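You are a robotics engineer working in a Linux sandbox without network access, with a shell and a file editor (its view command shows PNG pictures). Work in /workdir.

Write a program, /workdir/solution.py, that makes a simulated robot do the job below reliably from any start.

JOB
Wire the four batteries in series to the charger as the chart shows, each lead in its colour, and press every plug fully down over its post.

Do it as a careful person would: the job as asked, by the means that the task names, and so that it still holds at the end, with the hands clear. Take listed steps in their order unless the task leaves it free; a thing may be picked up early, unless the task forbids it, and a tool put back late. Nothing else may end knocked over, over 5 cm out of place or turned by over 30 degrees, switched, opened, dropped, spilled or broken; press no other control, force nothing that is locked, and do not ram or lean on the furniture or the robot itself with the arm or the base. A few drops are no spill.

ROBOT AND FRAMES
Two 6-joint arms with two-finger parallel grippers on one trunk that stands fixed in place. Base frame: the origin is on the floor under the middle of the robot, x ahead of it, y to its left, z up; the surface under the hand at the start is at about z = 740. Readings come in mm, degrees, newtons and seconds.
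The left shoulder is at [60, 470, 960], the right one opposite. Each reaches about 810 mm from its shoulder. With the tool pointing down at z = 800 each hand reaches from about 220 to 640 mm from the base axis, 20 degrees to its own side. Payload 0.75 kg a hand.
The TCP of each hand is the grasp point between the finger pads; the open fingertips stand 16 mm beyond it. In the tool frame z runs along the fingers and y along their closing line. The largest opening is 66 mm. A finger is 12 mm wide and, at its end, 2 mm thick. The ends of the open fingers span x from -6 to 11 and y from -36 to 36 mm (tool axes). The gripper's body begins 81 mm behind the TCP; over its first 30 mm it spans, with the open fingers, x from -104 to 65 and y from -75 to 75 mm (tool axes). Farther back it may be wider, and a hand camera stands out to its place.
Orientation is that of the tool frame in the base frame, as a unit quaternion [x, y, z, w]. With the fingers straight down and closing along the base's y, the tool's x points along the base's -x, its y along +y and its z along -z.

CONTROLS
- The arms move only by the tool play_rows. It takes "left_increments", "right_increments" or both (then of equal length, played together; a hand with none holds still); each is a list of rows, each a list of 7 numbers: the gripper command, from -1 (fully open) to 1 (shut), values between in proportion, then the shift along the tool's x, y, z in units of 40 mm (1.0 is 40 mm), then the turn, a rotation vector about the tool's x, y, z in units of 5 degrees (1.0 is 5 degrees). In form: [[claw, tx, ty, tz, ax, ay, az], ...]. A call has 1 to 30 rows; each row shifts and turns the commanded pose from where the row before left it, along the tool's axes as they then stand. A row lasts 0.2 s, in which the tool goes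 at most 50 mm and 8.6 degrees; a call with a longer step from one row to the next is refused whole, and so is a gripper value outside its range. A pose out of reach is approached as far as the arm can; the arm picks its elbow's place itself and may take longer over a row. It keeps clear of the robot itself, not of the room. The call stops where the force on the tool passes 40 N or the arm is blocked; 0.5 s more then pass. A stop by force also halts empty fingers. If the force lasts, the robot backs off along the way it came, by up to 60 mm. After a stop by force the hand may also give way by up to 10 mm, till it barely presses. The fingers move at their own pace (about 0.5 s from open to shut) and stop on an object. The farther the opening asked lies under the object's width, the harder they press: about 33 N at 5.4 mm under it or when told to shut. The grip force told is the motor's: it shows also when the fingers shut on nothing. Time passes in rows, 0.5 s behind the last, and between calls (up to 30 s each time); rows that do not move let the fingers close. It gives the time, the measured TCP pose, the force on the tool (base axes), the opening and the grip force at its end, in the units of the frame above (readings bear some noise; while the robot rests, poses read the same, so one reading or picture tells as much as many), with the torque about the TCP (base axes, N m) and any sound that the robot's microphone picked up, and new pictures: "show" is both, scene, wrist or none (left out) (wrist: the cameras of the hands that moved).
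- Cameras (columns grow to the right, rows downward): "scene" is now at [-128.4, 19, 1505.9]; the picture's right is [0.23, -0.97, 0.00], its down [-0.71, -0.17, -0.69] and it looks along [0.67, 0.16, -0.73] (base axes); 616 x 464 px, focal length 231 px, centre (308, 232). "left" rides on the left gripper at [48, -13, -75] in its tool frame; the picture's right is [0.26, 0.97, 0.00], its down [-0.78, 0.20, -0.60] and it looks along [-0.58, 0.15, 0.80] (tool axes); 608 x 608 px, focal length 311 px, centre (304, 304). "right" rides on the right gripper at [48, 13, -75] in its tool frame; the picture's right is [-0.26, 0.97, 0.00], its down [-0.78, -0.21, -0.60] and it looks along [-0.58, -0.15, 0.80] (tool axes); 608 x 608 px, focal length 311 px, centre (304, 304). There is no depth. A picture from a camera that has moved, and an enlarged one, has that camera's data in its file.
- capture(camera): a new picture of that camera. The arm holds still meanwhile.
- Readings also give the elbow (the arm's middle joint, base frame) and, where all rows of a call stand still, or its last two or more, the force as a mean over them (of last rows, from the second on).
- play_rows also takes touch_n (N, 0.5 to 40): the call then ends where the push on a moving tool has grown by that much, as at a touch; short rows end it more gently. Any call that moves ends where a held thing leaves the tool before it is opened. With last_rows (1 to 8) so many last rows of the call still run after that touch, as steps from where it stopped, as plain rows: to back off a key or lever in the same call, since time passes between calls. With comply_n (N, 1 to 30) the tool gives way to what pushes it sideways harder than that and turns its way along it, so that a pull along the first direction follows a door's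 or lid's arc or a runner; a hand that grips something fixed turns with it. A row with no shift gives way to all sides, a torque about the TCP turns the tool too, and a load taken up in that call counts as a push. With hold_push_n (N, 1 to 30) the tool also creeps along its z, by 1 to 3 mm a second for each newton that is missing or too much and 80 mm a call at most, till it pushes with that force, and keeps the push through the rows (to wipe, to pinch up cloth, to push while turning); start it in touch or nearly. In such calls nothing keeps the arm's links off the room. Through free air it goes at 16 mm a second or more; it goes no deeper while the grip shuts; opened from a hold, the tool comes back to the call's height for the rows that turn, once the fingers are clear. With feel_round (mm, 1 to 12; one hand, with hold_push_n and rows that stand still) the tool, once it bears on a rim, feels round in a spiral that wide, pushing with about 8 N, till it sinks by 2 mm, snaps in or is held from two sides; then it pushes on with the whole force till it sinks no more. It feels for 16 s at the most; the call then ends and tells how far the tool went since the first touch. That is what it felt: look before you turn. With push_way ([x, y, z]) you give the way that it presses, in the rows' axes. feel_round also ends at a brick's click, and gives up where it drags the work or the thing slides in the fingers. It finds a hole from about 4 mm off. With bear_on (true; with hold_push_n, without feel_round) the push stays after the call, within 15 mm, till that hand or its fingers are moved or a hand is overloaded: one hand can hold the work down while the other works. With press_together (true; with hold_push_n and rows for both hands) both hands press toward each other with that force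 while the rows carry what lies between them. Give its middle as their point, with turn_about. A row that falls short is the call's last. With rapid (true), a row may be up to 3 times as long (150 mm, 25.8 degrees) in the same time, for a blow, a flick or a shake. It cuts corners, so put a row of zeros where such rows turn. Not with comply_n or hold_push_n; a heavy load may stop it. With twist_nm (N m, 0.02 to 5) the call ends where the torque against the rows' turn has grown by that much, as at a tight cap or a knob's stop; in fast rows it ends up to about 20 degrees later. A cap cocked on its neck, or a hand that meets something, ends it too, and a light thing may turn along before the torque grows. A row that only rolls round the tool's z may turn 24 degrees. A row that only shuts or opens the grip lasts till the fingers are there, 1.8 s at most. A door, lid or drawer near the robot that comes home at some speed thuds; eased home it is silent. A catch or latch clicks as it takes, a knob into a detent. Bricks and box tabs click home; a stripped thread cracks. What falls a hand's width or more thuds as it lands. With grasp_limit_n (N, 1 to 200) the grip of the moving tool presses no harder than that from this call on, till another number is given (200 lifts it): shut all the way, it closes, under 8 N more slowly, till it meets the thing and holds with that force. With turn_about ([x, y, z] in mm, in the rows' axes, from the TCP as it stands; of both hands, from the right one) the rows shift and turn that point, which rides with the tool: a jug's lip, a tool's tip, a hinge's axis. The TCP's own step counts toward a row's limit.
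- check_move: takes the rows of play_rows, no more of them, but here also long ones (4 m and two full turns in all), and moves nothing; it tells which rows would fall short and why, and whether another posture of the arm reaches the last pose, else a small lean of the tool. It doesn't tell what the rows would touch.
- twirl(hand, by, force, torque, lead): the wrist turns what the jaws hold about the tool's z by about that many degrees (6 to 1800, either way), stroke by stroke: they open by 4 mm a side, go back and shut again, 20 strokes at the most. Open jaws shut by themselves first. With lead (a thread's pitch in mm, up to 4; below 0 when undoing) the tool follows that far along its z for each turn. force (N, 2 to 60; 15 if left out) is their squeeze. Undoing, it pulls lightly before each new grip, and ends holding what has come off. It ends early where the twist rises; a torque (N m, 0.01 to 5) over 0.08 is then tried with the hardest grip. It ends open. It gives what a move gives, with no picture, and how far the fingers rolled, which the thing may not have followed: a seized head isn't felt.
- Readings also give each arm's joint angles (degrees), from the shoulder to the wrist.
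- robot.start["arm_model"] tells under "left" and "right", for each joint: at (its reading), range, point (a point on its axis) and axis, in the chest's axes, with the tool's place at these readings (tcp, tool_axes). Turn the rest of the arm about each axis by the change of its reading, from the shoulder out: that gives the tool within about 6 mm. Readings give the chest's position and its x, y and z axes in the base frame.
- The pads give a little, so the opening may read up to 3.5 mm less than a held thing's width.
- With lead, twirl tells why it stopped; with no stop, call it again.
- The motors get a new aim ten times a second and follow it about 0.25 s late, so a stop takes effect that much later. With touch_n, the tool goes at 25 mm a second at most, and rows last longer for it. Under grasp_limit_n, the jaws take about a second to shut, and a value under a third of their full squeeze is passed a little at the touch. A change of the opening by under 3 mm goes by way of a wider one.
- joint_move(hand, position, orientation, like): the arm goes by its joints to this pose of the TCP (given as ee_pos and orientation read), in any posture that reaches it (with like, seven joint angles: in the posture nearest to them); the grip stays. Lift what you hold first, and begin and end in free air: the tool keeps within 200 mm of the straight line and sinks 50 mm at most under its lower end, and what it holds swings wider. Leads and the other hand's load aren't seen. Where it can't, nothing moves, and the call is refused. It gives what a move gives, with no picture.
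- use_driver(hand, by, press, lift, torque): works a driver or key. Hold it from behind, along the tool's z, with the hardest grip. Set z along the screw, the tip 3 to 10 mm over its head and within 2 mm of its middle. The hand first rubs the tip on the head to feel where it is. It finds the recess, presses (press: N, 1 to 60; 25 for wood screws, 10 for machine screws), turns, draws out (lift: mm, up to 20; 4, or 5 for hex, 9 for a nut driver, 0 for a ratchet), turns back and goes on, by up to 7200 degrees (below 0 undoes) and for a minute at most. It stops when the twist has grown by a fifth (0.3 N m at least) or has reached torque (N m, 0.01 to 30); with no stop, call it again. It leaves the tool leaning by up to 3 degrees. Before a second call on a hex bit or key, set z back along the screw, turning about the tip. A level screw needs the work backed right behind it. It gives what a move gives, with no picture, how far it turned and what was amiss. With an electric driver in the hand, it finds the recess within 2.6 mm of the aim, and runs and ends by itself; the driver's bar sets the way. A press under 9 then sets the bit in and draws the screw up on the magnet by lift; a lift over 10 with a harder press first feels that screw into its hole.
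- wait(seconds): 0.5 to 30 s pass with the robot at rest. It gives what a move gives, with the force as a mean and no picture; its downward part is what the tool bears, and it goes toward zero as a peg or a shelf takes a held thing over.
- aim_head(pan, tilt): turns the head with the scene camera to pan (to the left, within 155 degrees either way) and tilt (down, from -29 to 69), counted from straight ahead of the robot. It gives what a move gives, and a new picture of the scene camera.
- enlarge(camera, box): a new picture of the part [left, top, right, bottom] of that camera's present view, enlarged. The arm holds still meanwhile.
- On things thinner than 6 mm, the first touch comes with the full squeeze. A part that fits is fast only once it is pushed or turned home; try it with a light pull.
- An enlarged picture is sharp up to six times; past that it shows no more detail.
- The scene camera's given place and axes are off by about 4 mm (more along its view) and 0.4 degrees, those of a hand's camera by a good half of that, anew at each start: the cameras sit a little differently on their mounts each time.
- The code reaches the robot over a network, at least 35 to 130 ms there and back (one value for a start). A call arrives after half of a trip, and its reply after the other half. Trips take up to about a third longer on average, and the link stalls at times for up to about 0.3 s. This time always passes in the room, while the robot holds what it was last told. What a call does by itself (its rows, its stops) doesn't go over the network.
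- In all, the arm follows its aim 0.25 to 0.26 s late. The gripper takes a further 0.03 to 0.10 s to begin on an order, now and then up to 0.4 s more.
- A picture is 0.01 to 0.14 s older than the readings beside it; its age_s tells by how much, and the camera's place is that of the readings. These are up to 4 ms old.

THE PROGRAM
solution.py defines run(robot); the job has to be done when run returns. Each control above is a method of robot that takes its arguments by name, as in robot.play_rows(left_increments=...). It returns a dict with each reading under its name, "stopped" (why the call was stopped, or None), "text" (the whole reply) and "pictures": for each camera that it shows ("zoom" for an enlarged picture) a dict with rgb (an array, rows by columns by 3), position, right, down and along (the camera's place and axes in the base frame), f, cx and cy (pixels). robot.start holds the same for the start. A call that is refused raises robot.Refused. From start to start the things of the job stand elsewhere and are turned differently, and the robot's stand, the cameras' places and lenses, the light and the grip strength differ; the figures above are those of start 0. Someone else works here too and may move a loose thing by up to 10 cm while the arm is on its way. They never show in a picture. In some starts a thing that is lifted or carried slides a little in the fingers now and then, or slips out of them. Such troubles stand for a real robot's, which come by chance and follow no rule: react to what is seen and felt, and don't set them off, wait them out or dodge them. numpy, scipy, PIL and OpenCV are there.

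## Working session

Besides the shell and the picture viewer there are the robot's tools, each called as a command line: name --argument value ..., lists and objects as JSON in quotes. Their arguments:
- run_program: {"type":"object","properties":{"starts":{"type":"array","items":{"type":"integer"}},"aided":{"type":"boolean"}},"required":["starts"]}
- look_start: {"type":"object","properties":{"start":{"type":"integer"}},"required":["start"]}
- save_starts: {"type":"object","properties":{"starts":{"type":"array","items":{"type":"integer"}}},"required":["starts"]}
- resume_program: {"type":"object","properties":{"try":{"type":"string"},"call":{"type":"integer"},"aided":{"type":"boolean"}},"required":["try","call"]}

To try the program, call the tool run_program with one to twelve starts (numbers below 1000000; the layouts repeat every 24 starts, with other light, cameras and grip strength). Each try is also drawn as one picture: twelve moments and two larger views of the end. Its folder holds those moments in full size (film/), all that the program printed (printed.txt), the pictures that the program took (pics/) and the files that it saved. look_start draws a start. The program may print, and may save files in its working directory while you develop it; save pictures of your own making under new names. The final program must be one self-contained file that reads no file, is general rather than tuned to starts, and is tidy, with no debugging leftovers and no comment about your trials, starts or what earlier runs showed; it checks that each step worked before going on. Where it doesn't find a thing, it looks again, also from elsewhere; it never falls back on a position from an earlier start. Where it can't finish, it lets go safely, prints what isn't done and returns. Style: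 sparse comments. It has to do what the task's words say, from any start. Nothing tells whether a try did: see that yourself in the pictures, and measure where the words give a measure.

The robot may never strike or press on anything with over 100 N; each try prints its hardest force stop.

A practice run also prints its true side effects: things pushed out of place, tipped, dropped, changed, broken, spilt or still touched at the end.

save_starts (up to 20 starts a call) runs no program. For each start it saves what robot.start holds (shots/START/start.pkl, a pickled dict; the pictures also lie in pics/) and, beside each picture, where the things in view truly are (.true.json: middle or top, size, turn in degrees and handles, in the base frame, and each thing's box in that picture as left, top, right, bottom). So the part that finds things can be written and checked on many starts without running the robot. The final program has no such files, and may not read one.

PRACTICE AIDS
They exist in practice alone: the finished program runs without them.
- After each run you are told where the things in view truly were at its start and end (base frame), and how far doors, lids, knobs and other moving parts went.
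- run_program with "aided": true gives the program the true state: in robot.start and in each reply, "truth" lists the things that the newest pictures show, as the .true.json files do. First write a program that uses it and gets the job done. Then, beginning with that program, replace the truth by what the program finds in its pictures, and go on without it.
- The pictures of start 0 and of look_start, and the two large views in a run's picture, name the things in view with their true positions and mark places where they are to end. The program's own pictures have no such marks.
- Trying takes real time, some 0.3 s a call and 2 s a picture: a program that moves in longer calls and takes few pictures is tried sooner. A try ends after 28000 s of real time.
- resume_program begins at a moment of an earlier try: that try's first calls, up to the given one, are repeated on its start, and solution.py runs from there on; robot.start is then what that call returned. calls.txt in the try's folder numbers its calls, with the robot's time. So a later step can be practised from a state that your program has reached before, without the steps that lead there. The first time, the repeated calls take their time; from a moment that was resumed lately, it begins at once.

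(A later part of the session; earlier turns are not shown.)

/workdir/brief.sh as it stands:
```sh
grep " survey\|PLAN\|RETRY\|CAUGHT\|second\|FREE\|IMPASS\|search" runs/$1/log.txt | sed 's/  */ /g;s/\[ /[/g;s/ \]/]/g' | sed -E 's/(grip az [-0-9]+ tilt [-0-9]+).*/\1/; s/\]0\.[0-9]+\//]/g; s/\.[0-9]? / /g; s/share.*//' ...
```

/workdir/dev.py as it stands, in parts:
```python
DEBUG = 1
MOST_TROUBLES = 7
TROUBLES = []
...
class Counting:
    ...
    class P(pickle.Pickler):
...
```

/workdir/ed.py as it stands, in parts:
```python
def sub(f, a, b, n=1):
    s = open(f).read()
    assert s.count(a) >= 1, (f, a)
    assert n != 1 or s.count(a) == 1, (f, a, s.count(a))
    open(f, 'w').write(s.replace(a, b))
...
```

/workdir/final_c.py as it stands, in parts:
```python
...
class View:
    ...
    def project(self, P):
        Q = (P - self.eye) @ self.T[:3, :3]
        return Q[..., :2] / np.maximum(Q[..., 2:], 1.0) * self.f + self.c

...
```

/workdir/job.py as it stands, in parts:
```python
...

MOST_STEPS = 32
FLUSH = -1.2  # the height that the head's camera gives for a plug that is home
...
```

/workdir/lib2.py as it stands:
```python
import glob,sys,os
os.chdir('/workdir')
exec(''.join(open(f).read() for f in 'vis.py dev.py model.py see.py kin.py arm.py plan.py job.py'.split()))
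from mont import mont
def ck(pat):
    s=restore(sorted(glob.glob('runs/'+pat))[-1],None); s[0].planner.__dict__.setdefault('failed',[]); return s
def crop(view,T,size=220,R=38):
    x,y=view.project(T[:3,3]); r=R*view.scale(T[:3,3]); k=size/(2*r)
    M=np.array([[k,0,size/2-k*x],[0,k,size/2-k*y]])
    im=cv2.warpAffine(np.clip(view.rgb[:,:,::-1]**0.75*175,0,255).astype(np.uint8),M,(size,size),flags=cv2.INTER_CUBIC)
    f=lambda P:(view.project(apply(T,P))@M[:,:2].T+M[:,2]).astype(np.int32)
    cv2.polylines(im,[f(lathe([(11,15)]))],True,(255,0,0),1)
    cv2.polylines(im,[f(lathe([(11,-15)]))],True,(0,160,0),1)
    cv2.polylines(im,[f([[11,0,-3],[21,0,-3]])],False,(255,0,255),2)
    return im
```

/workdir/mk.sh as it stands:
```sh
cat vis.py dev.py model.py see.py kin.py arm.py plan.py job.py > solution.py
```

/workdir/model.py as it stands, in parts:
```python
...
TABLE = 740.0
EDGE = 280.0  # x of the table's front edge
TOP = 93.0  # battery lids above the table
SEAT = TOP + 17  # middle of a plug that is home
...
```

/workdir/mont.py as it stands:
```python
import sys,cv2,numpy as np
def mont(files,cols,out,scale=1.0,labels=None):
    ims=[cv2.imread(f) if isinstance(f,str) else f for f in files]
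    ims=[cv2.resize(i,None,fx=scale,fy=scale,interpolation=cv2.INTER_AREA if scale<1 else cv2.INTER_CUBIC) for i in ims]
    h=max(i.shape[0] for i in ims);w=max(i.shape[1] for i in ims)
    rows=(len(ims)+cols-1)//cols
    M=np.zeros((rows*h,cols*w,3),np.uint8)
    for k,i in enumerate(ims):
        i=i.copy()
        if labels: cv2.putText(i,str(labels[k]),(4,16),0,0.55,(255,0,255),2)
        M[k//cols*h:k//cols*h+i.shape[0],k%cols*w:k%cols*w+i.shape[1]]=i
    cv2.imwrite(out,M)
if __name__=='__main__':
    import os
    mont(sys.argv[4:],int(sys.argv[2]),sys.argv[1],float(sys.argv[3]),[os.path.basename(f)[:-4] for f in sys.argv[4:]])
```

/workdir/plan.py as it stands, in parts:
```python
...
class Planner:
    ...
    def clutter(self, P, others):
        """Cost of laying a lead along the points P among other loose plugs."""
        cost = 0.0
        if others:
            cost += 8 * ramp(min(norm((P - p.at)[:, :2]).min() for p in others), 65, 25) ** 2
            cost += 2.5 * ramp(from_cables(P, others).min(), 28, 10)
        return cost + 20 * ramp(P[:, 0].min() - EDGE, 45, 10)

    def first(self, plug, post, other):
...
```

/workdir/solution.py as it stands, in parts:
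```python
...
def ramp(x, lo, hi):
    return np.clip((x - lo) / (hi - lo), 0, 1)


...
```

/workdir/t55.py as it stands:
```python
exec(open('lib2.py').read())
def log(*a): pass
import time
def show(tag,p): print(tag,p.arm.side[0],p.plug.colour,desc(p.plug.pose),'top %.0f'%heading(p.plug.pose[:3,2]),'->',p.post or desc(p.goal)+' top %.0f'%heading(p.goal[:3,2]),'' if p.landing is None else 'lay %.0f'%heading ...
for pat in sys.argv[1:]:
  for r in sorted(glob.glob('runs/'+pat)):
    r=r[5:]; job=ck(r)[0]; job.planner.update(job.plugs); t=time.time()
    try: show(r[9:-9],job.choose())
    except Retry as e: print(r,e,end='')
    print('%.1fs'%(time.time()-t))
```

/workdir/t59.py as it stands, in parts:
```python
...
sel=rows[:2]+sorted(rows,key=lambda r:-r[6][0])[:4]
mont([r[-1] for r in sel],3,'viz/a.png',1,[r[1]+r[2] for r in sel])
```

View /workdir/viz/b.png

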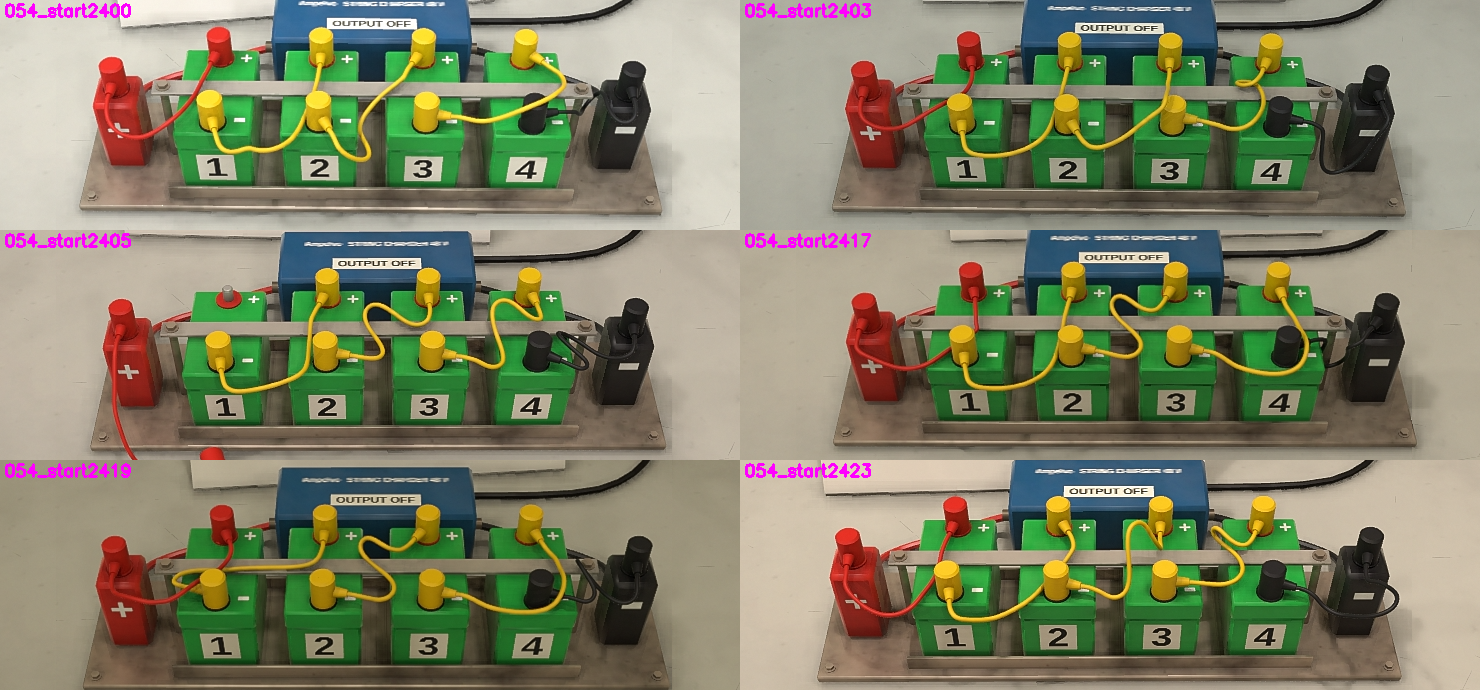

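```bash
cd /workdir; sh brief.sh 054_start2419 | sed -n '1,30p' | cut -c1-200; cat > t60.py <<'EOF'
exec(open('lib2.py').read())
ims=[];lab=[]
for r in ('054_start2419/ck_0229_plan.pkl','054_start2419/ck_0249_plan.pkl','054_start2400/ck_0006_plan.pkl','054_start2423/ck_0006_plan.pkl'):
    job=ck(r)[0]; v=job.bench
    im=np.ascontiguousarray(np.clip(v.rgb[:,:,::-1]*170,0,255).astype(np.uint8))
    for y in range(-700,701,100):
        p=v.project(np.array([[280,y,740.],[650,y,740]])).astype(int); cv2.line(im,tuple(p[0]),tuple(p[1]),(255,0,0),1); cv2.putText(im,str(y),tuple(p[0]+[0,15]),0,0.5,(255,0,255),1)
    ims.append(im); lab.append(r)
mont(ims,1,'viz/a.png',0.85,lab)
EOF
python3 t60.py; grep -n "def loose_plugs" -A32 see.py
```

```text
 6 survey r[353 305]3~0 r[313 90]1~0 y[301 0]1~0 y[405 -104]2~0 y[389 115]2~0 y[479 -338]4~0 y[348 -163]1~0 y[351 214]4~0 b[438 -444]4~0 b[410 -227]2~0.8
 6 CAUGHT red [312 89 755.1] yellow [1 -0.6] 0
 6 PLAN left red p[312 89 755.1] tilt 1 boot 82/1 -> [420 250 756.] boot 110 lay 110 cost 6 grip az -80 tilt 30
 25 survey r[428 275]90~0 r[349 471]90~0 y[405 -104]2~0 y[479 -338]3~0 y[389 115]2~0 y[348 -163]2~0 y[354 347]90~0 y[348 442]70~0 b[438 -444]4~0 b[410 -227]2~0.8
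 25 PLAN right black p[409 -227 755.4] tilt 2 boot -83/1 -> charger - boot 170 lay -145 cost 11 grip az -140 tilt 30
 55 survey r[428 275]90~0 r[349 471]90~0 y[405 -104]2~0 y[389 115]2~0 y[479 -338]3~0 y[348 -163]2~0 y[348 441]66~0 y[354 347]90~0 b[396 -316]90~0.9
 55 FREE charger - D 161 az -154 p[396 -316 751.] tilt 90 boot 75/-5 top rel -41 
 55 PLAN right black p[396 -316 751.] tilt 90 boot 75/-5 -> 4 - boot -110 cost 4 grip az 90 tilt 50
 86 survey r[428 275]90~0 r[349 471]90~0 y[405 -104]2~0 y[389 115]2~0 y[479 -338]3~0 y[348 -163]2~0 y[354 347]90~0 y[353 446]90~0.9
 86 PLAN right yellow p[348 -162 755.3] tilt 2 boot -54/1 -> 3 - boot -100 lay -145 cost 4 grip az 180 tilt 30
 120 survey r[428 275]90~0 r[349 471]90~0 y[405 -104]2~0 y[389 115]2~0 y[354 347]90~0 y[386 -176]90~1 y[353 446]90~0.9
 120 FREE 3 - D 163 az -133 p[386 -176 751.] tilt 90 boot -20/20 top rel 24 
 120 PLAN right yellow p[386 -176 751.] tilt 90 boot -20/20 -> 4 + boot -160 cost 4 grip az -110 tilt 50
 168 survey r[429 275]90~0 r[349 471]90~0 y[405 -104]2~1 y[389 115]2~1 y[354 347]90~0 y[353 446]90~0.9
 168 PLAN left yellow p[389 114 755.5] tilt 2 boot -83/-0 -> 2 - boot -100 lay -145 cost 8 grip az -0 tilt 40
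 198 survey r[428 275]90~0 r[349 471]90~0 y[348 441]66~0 y[354 347]90~0 y[383 -78]90~1.0
 198 FREE 2 - D 164 az -135 p[383 -78 751.] tilt 90 boot -12/12 top rel 33 
 198 PLAN right yellow p[383 -78 751.] tilt 90 boot -12/12 -> 3 + boot 170 cost 6 grip az -100 tilt 50
 229 survey r[428 275]90~0 r[349 471]90~0 y[354 347]90~0 y[353 446]90~0.9
 229 PLAN left red p[428 274 751.] tilt 90 boot 92/32 -> [445 450 756.] boot 70 lay 70 cost 10 grip az -130 tilt 55
 249 survey r[477 593]3? y[446 604]90?
 249 PLAN left yellow p[445 604 751.] tilt 90 boot 112/-12 -> [395 0 752.] boot 110 lay 90 cost 13 grip az -105 tilt -75
 266 survey r[424 310]90~0 r[432 238]170~0 y[401 11]90~0 y[413 213]58~0.9
 266 PLAN left yellow p[401 10 751.] tilt 90 boot 96/14 -> 1 - boot -170 lay -125 cost 11 grip az 100 tilt 50
 299 survey r[405 109]90~1 r[371 -10]90~1 y[400 29]90~0.9
 299 FREE 1 - D 143 az -134 p[400 29 751.] tilt 90 boot 90/-10 top rel -46 
 299 second inf stand inf
 299 PLAN left yellow p[498 132 850.] tilt 0 boot 166/0 -> 1 - boot 80 lay 125 cost 15 grip az 180 tilt 30
 332 survey r[405 106]90~0 r[370 -10]90~0 y[436 273]90~1.0
 332 FREE 1 - D 154 az 114 p[435 273 751.] tilt 90 boot 0/-10 top rel -24 
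224:def loose_plugs(view, rack, colour, most):
225-    """The plugs of a colour that lie on the table."""
226-    P = view.on_plane(np.dstack(np.meshgrid(np.arange(view.w), np.arange(view.h))), TABLE + 15)
227-    allowed = (P[..., 0] > 255) & (P[..., 0] < rack[0, 3] + 90) & (abs(P[..., 1]) < 620)
228-    view.hidden |= view.mask(*(apply(rack, box(*block)) for block in BLOCKS[:5]), grow=2)
229-    scale = view.scale(np.median(P[allowed > view.hidden], 0))
230-    view.dull(scale)
231-    found = []
232-    for spot in blobs(view, colour, 11 * scale, allowed):
233-        (pose,), share = fit_plug([view], [view.on_plane(spot, TABLE + 15)], colour)
234-        pose[:3, 3] = view.on_plane(view.project(pose[:3, 3]), resting_height(pose))
235-        found.append((share, Plug(colour, pose)))
236-        found[-1][1].sights = [(view, pose[:3, 3].copy())]
237-    plugs = []
238-    for share, plug in sorted(found, key=lambda f: -f[0]):
239-        if share > 0.35 and all(norm(plug.at - other.at) > 17 for other in plugs):
240-            plugs.append(plug)
241-            plug.share = share  #dev
242-    return plugs[:most]
243-
244-
245-def pair_up(view, plugs):
246-    """Give each plug the mate that its cable leads to."""
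247-    links = {(a, b): trace(view, a.colour, a.pose, b.pose) for a, b in combinations(plugs, 2)
248-             if a.colour == b.colour and not (a.post and b.post) and norm(a.at - b.at) < SPAN + 20}
249-
250-    def best(rest):
251-        if len(rest) < 2:
252-            return 0, []
253-        a, options = rest[0], [best(rest[1:])]
254-        for b in rest[1:]:
255-            if (a, b) in links:
256-                total, pairs = best([p for p in rest[1:] if p is not b])
```

View /workdir/viz/a.png

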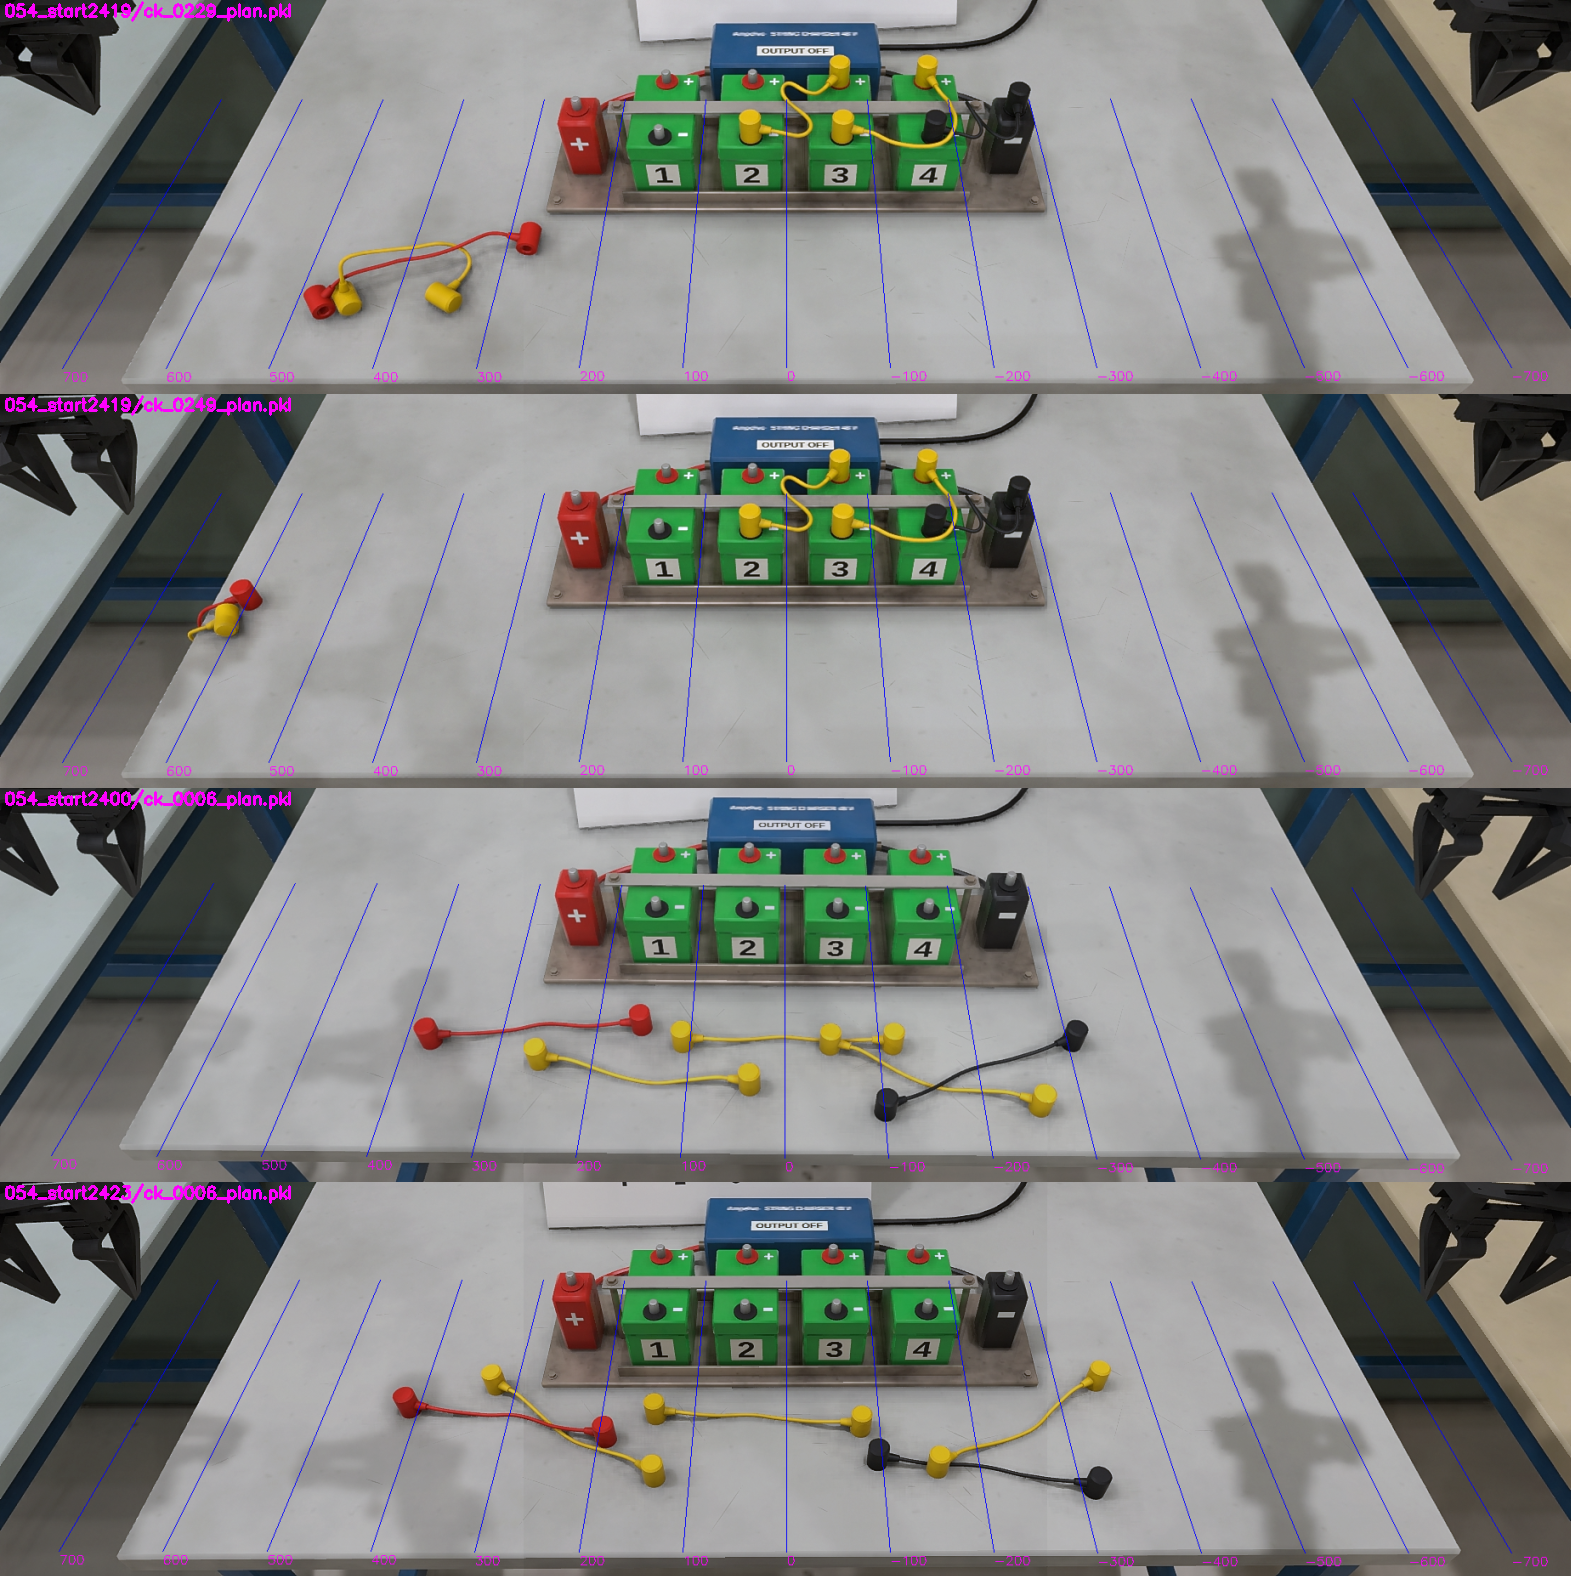

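```bash
cd /workdir; cat > e4.py <<'EOF'
from ed import *
sub('model.py', "EDGE = 280.0  # x of the table's front edge\n", "EDGE, SIDE = 280.0, 630.0  # x of the table's front edge, and y of its sides\n")
sub('plan.py', "        return cost + 20 * ramp(P[:, 0].min() - EDGE, 45, 10)\n", "        return cost + 20 * ramp(P[:, 0].min() - EDGE, 45, 10) + 20 * ramp(SIDE - abs(P[:, 1]).max(), 150, 80)\n")
sub('plan.py', '''"""Cost of laying a lead along the points P among other loose plugs."""''', '''"""Cost of laying a lead along the points P, near other loose plugs or the table's edges."""''')
sub('job.py', "MOST_STEPS = 32", "MOST_STEPS = 40")
sub('dev.py', "MOST_TROUBLES = 7", "MOST_TROUBLES = 99")
EOF
python3 e4.py; python3 t55.py '054_start2419/ck_02[24]9_plan.pkl' '054_start24*/ck_0006_plan.pkl' | sed 's/  */ /g'; python3 fin.py; cp solution.py final_d.py; sh mk.sh
```

```text
2419/ck_0229 l red p[428.4 274.9 751. ] tilt 90 boot 92/32 top 2 -> p[395. 50. 758.9] tilt 20 boot 90/20 top -90 lay 90 cost 13.1 az -120 tilt 60 False 8.2s
2419/ck_0249 l yellow p[445.6 604.4 751. ] tilt 90 boot 112/-12 top -158 -> p[395. 0. 752.] tilt 90 boot 90/-20 top 180 lay 90 cost 13.4 az -105 tilt -75 False 5.0s
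2400/ck_0006 r black p[330.5 -99.4 755.2] tilt 1 boot -68/1 top 168 -> 4 - lay -125 cost 4.7 az 180 tilt 30 False 5.5s
2403/ck_0006 r yellow p[402.9 -27.8 755.2] tilt 1 boot -87/0 top 161 -> p[ 445. -250. 756.] tilt 0 boot -70/0 top 0 lay -70 cost 15.6 az 60 tilt 30 True 7.4s
2405/ck_0006 r black p[ 328.2 -379.1 755.5] tilt 3 boot 90/-2 top 129 -> p[ 345. -450. 756.] tilt 0 boot 70/0 top 0 lay 70 cost 3.3 az 180 tilt 30 True 9.4s
2417/ck_0006 l yellow p[359.8 251.5 755.3] tilt 1 boot -96/0 top 169 -> p[420. 400. 756.] tilt 0 boot -90/0 top 0 lay -90 cost 6.8 az 140 tilt 30 True 7.6s
2419/ck_0006 l red p[312.7 89.7 755.1] tilt 1 boot 82/1 top -136 -> p[420. 250. 756.] tilt 0 boot 110/0 top 0 lay 110 cost 6.9 az -80 tilt 30 True 7.8s
2423/ck_0006 r yellow p[ 374.3 -154.5 755.1] tilt 1 boot -59/0 top -173 -> p[ 420. -200. 756.] tilt 0 boot -90/0 top 0 lay -90 cost 5.9 az 40 tilt 30 True 7.5s
unused ['_', '__init__'] attrs []
undefined []
1885 lines; long: []
```

run_program --starts '[2405,2424,2427,2441,2443,2447]'

```text
start 2405: the program ran to its end; ended at 482 s after 182 calls; force stops 0; side effects: none; picture: runs/055_start2405/film.png
truly, at the start (base frame, mm): red lead middle [447.0, 306.0, 746.0]; red plug middle [472.0, 408.0, 755.0], turned -107.0 degrees; red plug middle [411.0, 206.0, 755.0], turned 73.0 degrees; yellow lead middle [358.0, 156.0, 746.0]; yellow plug middle [339.0, 259.0, 755.0], turned -77.0 degrees; yellow plug middle [386.0, 54.0, 755.0], turned 103.0 degrees; yellow lead middle [409.0, 33.0, 746.0]; yellow plug middle [382.0, 135.0, 755.0], turned -78.0 degrees; yellow plug middle [428.0, -71.0, 755.0], turned 103.0 degrees; yellow lead middle [358.0, -176.0, 746.0]; yellow plug middle [384.0, -73.0, 755.0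], turned -102.0 degrees; yellow plug middle [342.0, -280.0, 755.0], turned 79.0 degrees; black lead middle [331.0, -266.0, 745.0]; black plug middle [322.0, -161.0, 755.0], turned -89.0 degrees; black plug middle [330.0, -371.0, 755.0], turned 93.0 degrees
truly, at the end (base frame, mm): red lead middle [447.0, 306.0, 746.0]; red plug middle [472.0, 408.0, 755.0], turned -107.0 degrees; red plug middle [411.0, 206.0, 755.0], turned 73.0 degrees; yellow lead middle [358.0, 156.0, 746.0]; yellow plug middle [339.0, 259.0, 755.0], turned -77.0 degrees; yellow plug middle [386.0, 54.0, 755.0], turned 103.0 degrees; yellow lead middle [409.0, 33.0, 746.0]; yellow plug middle [382.0, 135.0, 755.0], turned -78.0 degrees; yellow plug middle [428.0, -71.0, 755.0], turned 103.0 degrees; yellow lead middle [492.0, -280.0, 811.0]; yellow plug middle [471.0, -306.0, 755.0], turned -107.0 degrees; yellow plug middle [521.0, -209.0, 768.0], turned -112.0 degrees; black lead middle [523.0, -227.0, 775.0]; black plug middle [468.0, -276.0, 751.0], turned -12.0 degrees; black plug middle [535.0, -179.0, 849.0], turned -112.0 degrees
Starting the step anew: the right arm stopped: stopped in row 6 (right hand): the held thing left the tool; the commanded pose is now the measured one
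Starting the step anew: no way to take a black lead
Starting the step anew: no way to take a black lead
Starting the step anew: no way to take a black lead
Starting the step anew: no way to take a black lead
Starting the step anew: no way to take a black lead
Starting the step anew: no way to take a black lead
Starting the step anew: no way to take a black lead
Starting the step anew: no way to take a black lead
Starting the step anew: no way to take a black lead
Starting the step anew: no way to take a black lead
Starting the step anew: no way to take a black lead
Starting the step anew: no way to take a black lead
Starting the step anew: no way to take a black lead
Starting the step anew: no way to take a black lead
Starting the step anew: no way to take a black lead
Starting the step anew: no way to take a black lead
Starting the step anew: no way to take a black lead
Starting the step anew: no way to take a black lead
Starting the step anew: no way to take a black lead
Starting the step anew: no way to take a black lead
Starting the step anew: no way to take a black lead
Starting the step anew: no way to take a black lead
Starting the step anew: no way to take a black lead
Starting the step anew: no way to take a black lead
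Starting the step anew: no way to take a black lead
Starting the step anew: no way to take a black lead
Starting the step anew: no way to take a black lead
Starting the step anew: no way to take a black lead
Starting the step anew: no way to take a black lead
Starting the step anew: no way to take a black lead
Starting the step anew: no way to take a black lead
Starting the step anew: no way to take a black lead
Starting the step anew: no way to take a black lead
Starting the step anew: no way to take a black lead
Starting the step anew: no way to take a black lead
Starting the step anew: no way to take a black lead
Starting the step anew: no way to take a black lead
Not done: no plug is known to be fully down on 4 -, charger -, 3 -, 4 +, 2 -, 3 +, 1 -, 2 +, charger +, 1 +

start 2424: the program ran to its end; ended at 1092 s after 565 calls; force stops 0; side effects: none; picture: runs/055_start2424/film.png
truly, at the start (base frame, mm): red lead middle [422.0, 259.0, 746.0]; red plug middle [407.0, 364.0, 755.0], turned -85.0 degrees; red plug middle [426.0, 154.0, 755.0], turned 95.0 degrees; yellow lead middle [363.0, 142.0, 746.0]; yellow plug middle [381.0, 246.0, 755.0], turned -97.0 degrees; yellow plug middle [354.0, 37.0, 755.0], turned 82.0 degrees; yellow lead middle [409.0, -6.0, 746.0]; yellow plug middle [405.0, 100.0, 755.0], turned -90.0 degrees; yellow plug middle [405.0, -111.0, 755.0], turned 88.0 degrees; yellow lead middle [362.0, -152.0, 746.0]; yellow plug middle [402.0, -54.0, 755.0], turned -110.0 degrees; yellow plug middle [333.0, -254.0, 755.0], turned 71.0 degrees; black lead middle [372.0, -203.0, 746.0]; black plug middle [327.0, -107.0, 755.0], turned -67.0 degrees; black plug middle [409.0, -302.0, 755.0], turned 113.0 degrees
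truly, at the end (base frame, mm): red lead middle [528.0, 170.0, 838.0]; red plug middle [550.0, 226.0, 850.0], turned 173.0 degrees; red plug middle [593.0, 131.0, 850.0], turned -157.0 degrees; yellow lead middle [521.0, -37.0, 852.0]; yellow plug middle [512.0, 33.0, 850.0], turned -103.0 degrees; yellow plug middle [593.0, -57.0, 850.0], turned 180.0 degrees; yellow lead middle [524.0, -86.0, 852.0]; yellow plug middle [595.0, -148.0, 850.0], turned 115.0 degrees; yellow plug middle [509.0, -56.0, 851.0], turned 164.0 degrees; yellow lead middle [507.0, 80.0, 843.0]; yellow plug middle [509.0, 134.0, 850.0], turned 170.0 degrees; yellow plug middle [592.0, 38.0, 850.0], turned -178.0 degrees; black plug middle [552.0, -242.0, 850.0], turned 140.0 degrees; black plug middle [514.0, -157.0, 850.0], turned -80.0 degrees
Starting the step anew: the yellow plug cannot go onto 3 + the way it is held
Starting the step anew: the red plug cannot go onto charger + the way it is held
Starting the step anew: the rack is not in sight
All plugs are down on their posts.

start 2427: the program ran to its end; ended at 848 s after 427 calls; force stops 0; side effects: none; picture: runs/055_start2427/film.png
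truly, at the start (base frame, mm): red lead middle [477.0, 270.0, 746.0]; red plug middle [520.0, 367.0, 755.0], turned -117.0 degrees; red plug middle [426.0, 178.0, 755.0], turned 63.0 degrees; yellow lead middle [313.0, 43.0, 746.0]; yellow plug middle [312.0, 149.0, 755.0], turned -87.0 degrees; yellow plug middle [322.0, -62.0, 755.0], turned 93.0 degrees; yellow lead middle [401.0, -15.0, 746.0]; yellow plug middle [378.0, 88.0, 755.0], turned -79.0 degrees; yellow plug middle [414.0, -120.0, 755.0], turned 99.0 degrees; yellow lead middle [389.0, -134.0, 746.0]; yellow plug middle [398.0, -29.0, 755.0], turned -90.0 degrees; yellow plug middle [389.0, -240.0, 755.0], turned 87.0 degrees; black lead middle [404.0, -279.0, 746.0]; black plug middle [409.0, -174.0, 755.0], turned -95.0 degrees; black plug middle [390.0, -384.0, 755.0], turned 85.0 degrees
truly, at the end (base frame, mm): red lead middle [518.0, 177.0, 846.0]; red plug middle [550.0, 225.0, 850.0], turned 178.0 degrees; red plug middle [593.0, 134.0, 850.0], turned 170.0 degrees; yellow lead middle [511.0, 68.0, 851.0]; yellow plug middle [593.0, 36.0, 850.0], turned -153.0 degrees; yellow plug middle [509.0, 132.0, 850.0], turned -168.0 degrees; yellow lead middle [543.0, -23.0, 845.0]; yellow plug middle [513.0, 33.0, 850.0], turned -94.0 degrees; yellow plug middle [593.0, -56.0, 850.0], turned 166.0 degrees; yellow lead middle [542.0, -130.0, 843.0]; yellow plug middle [593.0, -152.0, 850.0], turned 180.0 degrees; yellow plug middle [513.0, -62.0, 850.0], turned -93.0 degrees; black lead middle [507.0, -223.0, 824.0]; black plug middle [551.0, -247.0, 850.0], turned -147.0 degrees; black plug middle [511.0, -156.0, 850.0], turned -116.0 degrees
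Starting the step anew: the rack is not in sight
Starting the step anew: the left arm stopped: stopped in row 6 (left hand): the held thing left the tool; the commanded pose is now the measured one
All plugs are down on their posts.

start 2441: the program ran to its end; ended at 724 s after 390 calls; force stops 0; side effects: none; picture: runs/055_start2441/film.png
truly, at the start (base frame, mm): red lead middle [362.0, 203.0, 746.0]; red plug middle [335.0, 305.0, 755.0], turned -78.0 degrees; red plug middle [380.0, 99.0, 755.0], turned 102.0 degrees; yellow lead middle [336.0, 151.0, 746.0]; yellow plug middle [355.0, 255.0, 755.0], turned -98.0 degrees; yellow plug middle [326.0, 45.0, 755.0], turned 82.0 degrees; yellow lead middle [433.0, -16.0, 746.0]; yellow plug middle [433.0, 89.0, 755.0], turned -92.0 degrees; yellow plug middle [425.0, -122.0, 755.0], turned 88.0 degrees; yellow lead middle [358.0, -154.0, 746.0]; yellow plug middle [334.0, -51.0, 755.0], turned -74.0 degrees; yellow plug middle [392.0, -254.0, 755.0], turned 106.0 degrees; black lead middle [453.0, -343.0, 746.0]; black plug middle [444.0, -238.0, 755.0], turned -88.0 degrees; black plug middle [453.0, -449.0, 755.0], turned 92.0 degrees
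truly, at the end (base frame, mm): red lead middle [519.0, 180.0, 839.0]; red plug middle [593.0, 134.0, 850.0], turned 157.0 degrees; red plug middle [550.0, 225.0, 850.0], turned 180.0 degrees; yellow lead middle [506.0, 85.0, 846.0]; yellow plug middle [593.0, 40.0, 850.0], turned 149.0 degrees; yellow plug middle [509.0, 132.0, 850.0], turned -170.0 degrees; yellow lead middle [539.0, -27.0, 845.0]; yellow plug middle [512.0, 33.0, 850.0], turned -100.0 degrees; yellow plug middle [593.0, -57.0, 850.0], turned 173.0 degrees; yellow lead middle [517.0, -145.0, 844.0]; yellow plug middle [512.0, -62.0, 850.0], turned -102.0 degrees; yellow plug middle [593.0, -154.0, 850.0], turned -159.0 degrees; black lead middle [533.0, -203.0, 820.0]; black plug middle [551.0, -242.0, 850.0], turned 141.0 degrees; black plug middle [515.0, -157.0, 850.0], turned -70.0 degrees
All plugs are down on their posts.

start 2443: the program ran to its end; ended at 765 s after 373 calls; force stops 0; side effects: none; picture: runs/055_start2443/film.png
truly, at the start (base frame, mm): red lead middle [352.0, 197.0, 745.0]; red plug middle [367.0, 301.0, 755.0], turned -101.0 degrees; red plug middle [328.0, 94.0, 755.0], turned 80.0 degrees; yellow lead middle [336.0, 108.0, 745.0]; yellow plug middle [365.0, 209.0, 756.0], turned -103.0 degrees; yellow plug middle [317.0, 4.0, 755.0], turned 78.0 degrees; yellow lead middle [417.0, 6.0, 746.0]; yellow plug middle [405.0, 110.0, 755.0], turned -86.0 degrees; yellow plug middle [420.0, -100.0, 755.0], turned 94.0 degrees; yellow lead middle [425.0, -254.0, 746.0]; yellow plug middle [366.0, -167.0, 755.0], turned -53.0 degrees; yellow plug middle [492.0, -336.0, 755.0], turned 127.0 degrees; black lead middle [444.0, -336.0, 746.0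]; black plug middle [426.0, -232.0, 755.0], turned -83.0 degrees; black plug middle [454.0, -441.0, 755.0], turned 98.0 degrees
truly, at the end (base frame, mm): red lead middle [521.0, 181.0, 851.0]; red plug middle [551.0, 226.0, 850.0], turned 171.0 degrees; red plug middle [593.0, 133.0, 850.0], turned 171.0 degrees; yellow lead middle [515.0, 67.0, 841.0]; yellow plug middle [593.0, 35.0, 850.0], turned -147.0 degrees; yellow plug middle [509.0, 131.0, 850.0], turned -166.0 degrees; yellow lead middle [545.0, -11.0, 845.0]; yellow plug middle [512.0, 33.0, 850.0], turned -103.0 degrees; yellow plug middle [593.0, -56.0, 850.0], turned 156.0 degrees; yellow lead middle [516.0, -140.0, 852.0]; yellow plug middle [512.0, -62.0, 850.0], turned -101.0 degrees; yellow plug middle [593.0, -153.0, 850.0], turned -174.0 degrees; black lead middle [499.0, -212.0, 865.0]; black plug middle [551.0, -244.0, 850.0], turned 169.0 degrees; black plug middle [511.0, -157.0, 850.0], turned -115.0 degrees
Starting the step anew: the right arm stopped: stopped in row 6 (right hand): the held thing left the tool; the commanded pose is now the measured one
All plugs are down on their posts.

start 2447: the program ran to its end; ended at 887 s after 427 calls; force stops 0; side effects: none; picture: runs/055_start2447/film.png
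truly, at the start (base frame, mm): red lead middle [440.0, 292.0, 746.0]; red plug middle [454.0, 397.0, 755.0], turned -100.0 degrees; red plug middle [416.0, 190.0, 755.0], turned 80.0 degrees; yellow lead middle [423.0, 225.0, 746.0]; yellow plug middle [484.0, 311.0, 755.0], turned -123.0 degrees; yellow plug middle [369.0, 134.0, 755.0], turned 57.0 degrees; yellow lead middle [441.0, 25.0, 746.0]; yellow plug middle [445.0, 131.0, 755.0], turned -95.0 degrees; yellow plug middle [428.0, -80.0, 755.0], turned 86.0 degrees; yellow lead middle [428.0, -257.0, 746.0]; yellow plug middle [379.0, -164.0, 755.0], turned -60.0 degrees; yellow plug middle [487.0, -345.0, 755.0], turned 121.0 degrees; black lead middle [373.0, -208.0, 746.0]; black plug middle [385.0, -104.0, 755.0], turned -99.0 degrees; black plug middle [352.0, -312.0, 755.0], turned 81.0 degrees
truly, at the end (base frame, mm): red lead middle [520.0, 183.0, 838.0]; red plug middle [593.0, 134.0, 850.0], turned 163.0 degrees; red plug middle [551.0, 226.0, 850.0], turned 170.0 degrees; yellow lead middle [506.0, 79.0, 839.0]; yellow plug middle [593.0, 39.0, 850.0], turned 154.0 degrees; yellow plug middle [509.0, 131.0, 850.0], turned -167.0 degrees; yellow lead middle [544.0, -12.0, 845.0]; yellow plug middle [512.0, 33.0, 850.0], turned -103.0 degrees; yellow plug middle [593.0, -56.0, 850.0], turned 159.0 degrees; yellow lead middle [537.0, -121.0, 845.0]; yellow plug middle [512.0, -62.0, 850.0], turned -101.0 degrees; yellow plug middle [593.0, -153.0, 850.0], turned -175.0 degrees; black lead middle [500.0, -214.0, 821.0]; black plug middle [551.0, -245.0, 850.0], turned 178.0 degrees; black plug middle [511.0, -157.0, 850.0], turned -111.0 degrees
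Starting the step anew: the plug slipped out of the fingers
All plugs are down on their posts.
```

```bash
cd /workdir; python3 fin.py; sh brief.sh 055_start2405 | head -24 | cut -c1-200; cat sv.py; ls runs/055_start2405 | grep ck_ | head -12; python3 sv.py 055_start2405 0,1,2,3 2
```

```text
unused ['_', '__init__'] attrs []
undefined []
1885 lines; long: []
 6 survey r[407 198]1~0 r[470 408]3~0 y[335 260]1~1 y[426 -78]3~0 y[382 -73]1~1 y[378 136]2~0 y[339 -288]2~1 y[384 46]2~1 b[319 -160]1~0 b[328 -379]2~0.8
 6 CAUGHT yellow [338 -288 755.4] black [-7 3.7] 0
 6 PLAN right black p[328 -379 755.4] tilt 2 boot 91/-2 -> [345 -450 756.] boot 70 lay 70 cost 3 grip az 180 tilt 30
 27 survey r[470 408]3~0 r[407 198]1~0 y[335 260]1~1 y[426 -79]2~1 y[378 136]2~1 y[401 -217]90? y[384 46]2~1 b[330 -433]90~-1 b[416 -306]90~-1.0
 27 PLAN right black p[329 -432 751.] tilt 90 boot 35/-15 -> 4 - boot -80 lay -125 cost 9 grip az 80 tilt 50
 58 survey r[470 408]3~0 r[407 198]2~0 y[335 260]1~1 y[426 -78]2~1 y[378 136]2~1 y[384 46]2~1 y[471 -305]90? b[461 -278]90~0.8
 58 FREE 4 - D 132 az -112 p[461 -278 751.] tilt 90 boot 7/-7 top rel 29 
 58 second inf stand inf
 58 PLAN right black p[510 -156 850.] tilt 0 boot -81/0 -> 4 - boot -110 lay -155 cost 5 grip az 180 tilt 30
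 64 RETRY the right arm stopped: stopped in row 6 (right hand): the held thing left the tool; the commanded pose is now the measured one
 71 survey r[407 198]1~0 r[470 408]3~0 y[335 260]1~1 y[426 -78]2~1 y[378 136]2~1 y[384 46]2~1 y[469 -308]90~-0 y[528 -211]45~-0 b[461 -279]90?
 71 RETRY no way to take a black lead
 74 survey r[407 198]1~0 r[470 408]3~0 y[335 260]1~1 y[426 -79]2~1 y[378 136]2~1 y[384 46]2~1 y[469 -308]90~0 y[521 -212]38~0 b[461 -279]90?
 74 RETRY no way to take a black lead
 77 survey r[407 198]1~0 r[470 408]3~0 y[335 260]1~1 y[426 -79]2~1 y[378 136]2~1 y[384 46]2~1 y[469 -308]90~-0 y[521 -211]38~-0 b[461 -279]90?
 77 RETRY no way to take a black lead
 80 survey r[470 408]3~0 r[407 198]1~0 y[335 260]1~1 y[426 -79]2~1 y[378 136]2~1 y[384 46]2~1 y[469 -308]90~-0 y[521 -211]38~-0 b[461 -279]90?
 80 RETRY no way to take a black lead
 83 survey r[407 198]1~0 r[470 408]3~0 y[335 260]1~1 y[426 -79]2~1 y[378 136]2~1 y[384 46]2~1 y[469 -308]90~-0 y[528 -211]45~-0 b[461 -279]90?
 83 RETRY no way to take a black lead
 86 survey r[407 198]1~0 r[470 408]3~0 y[335 260]1~1 y[426 -79]2~1 y[378 136]2~1 y[384 46]2~1 y[469 -308]90~0 y[520 -208]43~0 b[459 -279]90?
 86 RETRY no way to take a black lead
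 89 survey r[407 198]1~0 r[470 408]3~0 y[335 260]1~1 y[426 -79]2~1 y[378 136]2~1 y[384 46]2~1 y[469 -308]90~-0 y[528 -211]44~-0 b[461 -279]90?
 89 RETRY no way to take a black lead
# sv.py run [indices]: montage of the survey pictures
import sys,glob,cv2,numpy as np
from mont import mont
d=sorted(glob.glob('runs/'+sys.argv[1]+'*'))[-1]
z=sorted(glob.glob(d+'/pics/*_zoom.png'))
ims=[np.hstack([cv2.imread(f) for f in z[i:i+3]]) for i in range(0,len(z)-2,3)]
calls=[l.split()[0] for l in open(d+'/log.txt') if ' survey' in l] if glob.glob(d+'/log.txt') else range(len(ims))
idx=[int(x) for x in sys.argv[2].split(',')] if len(sys.argv)>2 else range(len(ims))
w=ims[0].shape[1]
print(len(ims),ims[0].shape,list(enumerate(calls)))
cols=int(sys.argv[3]) if len(sys.argv)>3 else 2
mont([ims[i][:,int(w*.2):int(w*.8)] for i in idx],cols,'viz/a.png',1500/cols/(w*.6),['%d:%s'%(i,calls[i]) for i in idx])
ck_0006_plan.pkl
ck_0022_step.pkl
ck_0027_plan.pkl
ck_0036_mount.pkl
ck_0054_step.pkl
ck_0058_plan.pkl
ck_0068_step.pkl
ck_0071_plan.pkl
ck_0071_step.pkl
ck_0074_plan.pkl
ck_0074_step.pkl
ck_0077_plan.pkl
41 (464, 1848, 3) [(0, '6'), (1, '27'), (2, '58'), (3, '71'), (4, '74'), (5, '77'), (6, '80'), (7, '83'), (8, '86'), (9, '89'), (10, '92'), (11, '95'), (12, '98'), (13, '101'), (14, '104'), (15, '107'), (16, '110'), (17, '113'), (18, '116'), (19, '119'), (20, '122'), (21, '125'), (22, '128'), (23, '131'), (24, '134'), (25, '137'), (26, '140'), (27, '143'), (28, '146'), (29, '149'), (30, '152'), (31, '155'), (32, '158'), (33, '161'), (34, '164'), (35, '167'), (36, '170'), (37, '173'), (38, '176'), (39, '179'), (40, '182')]
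```

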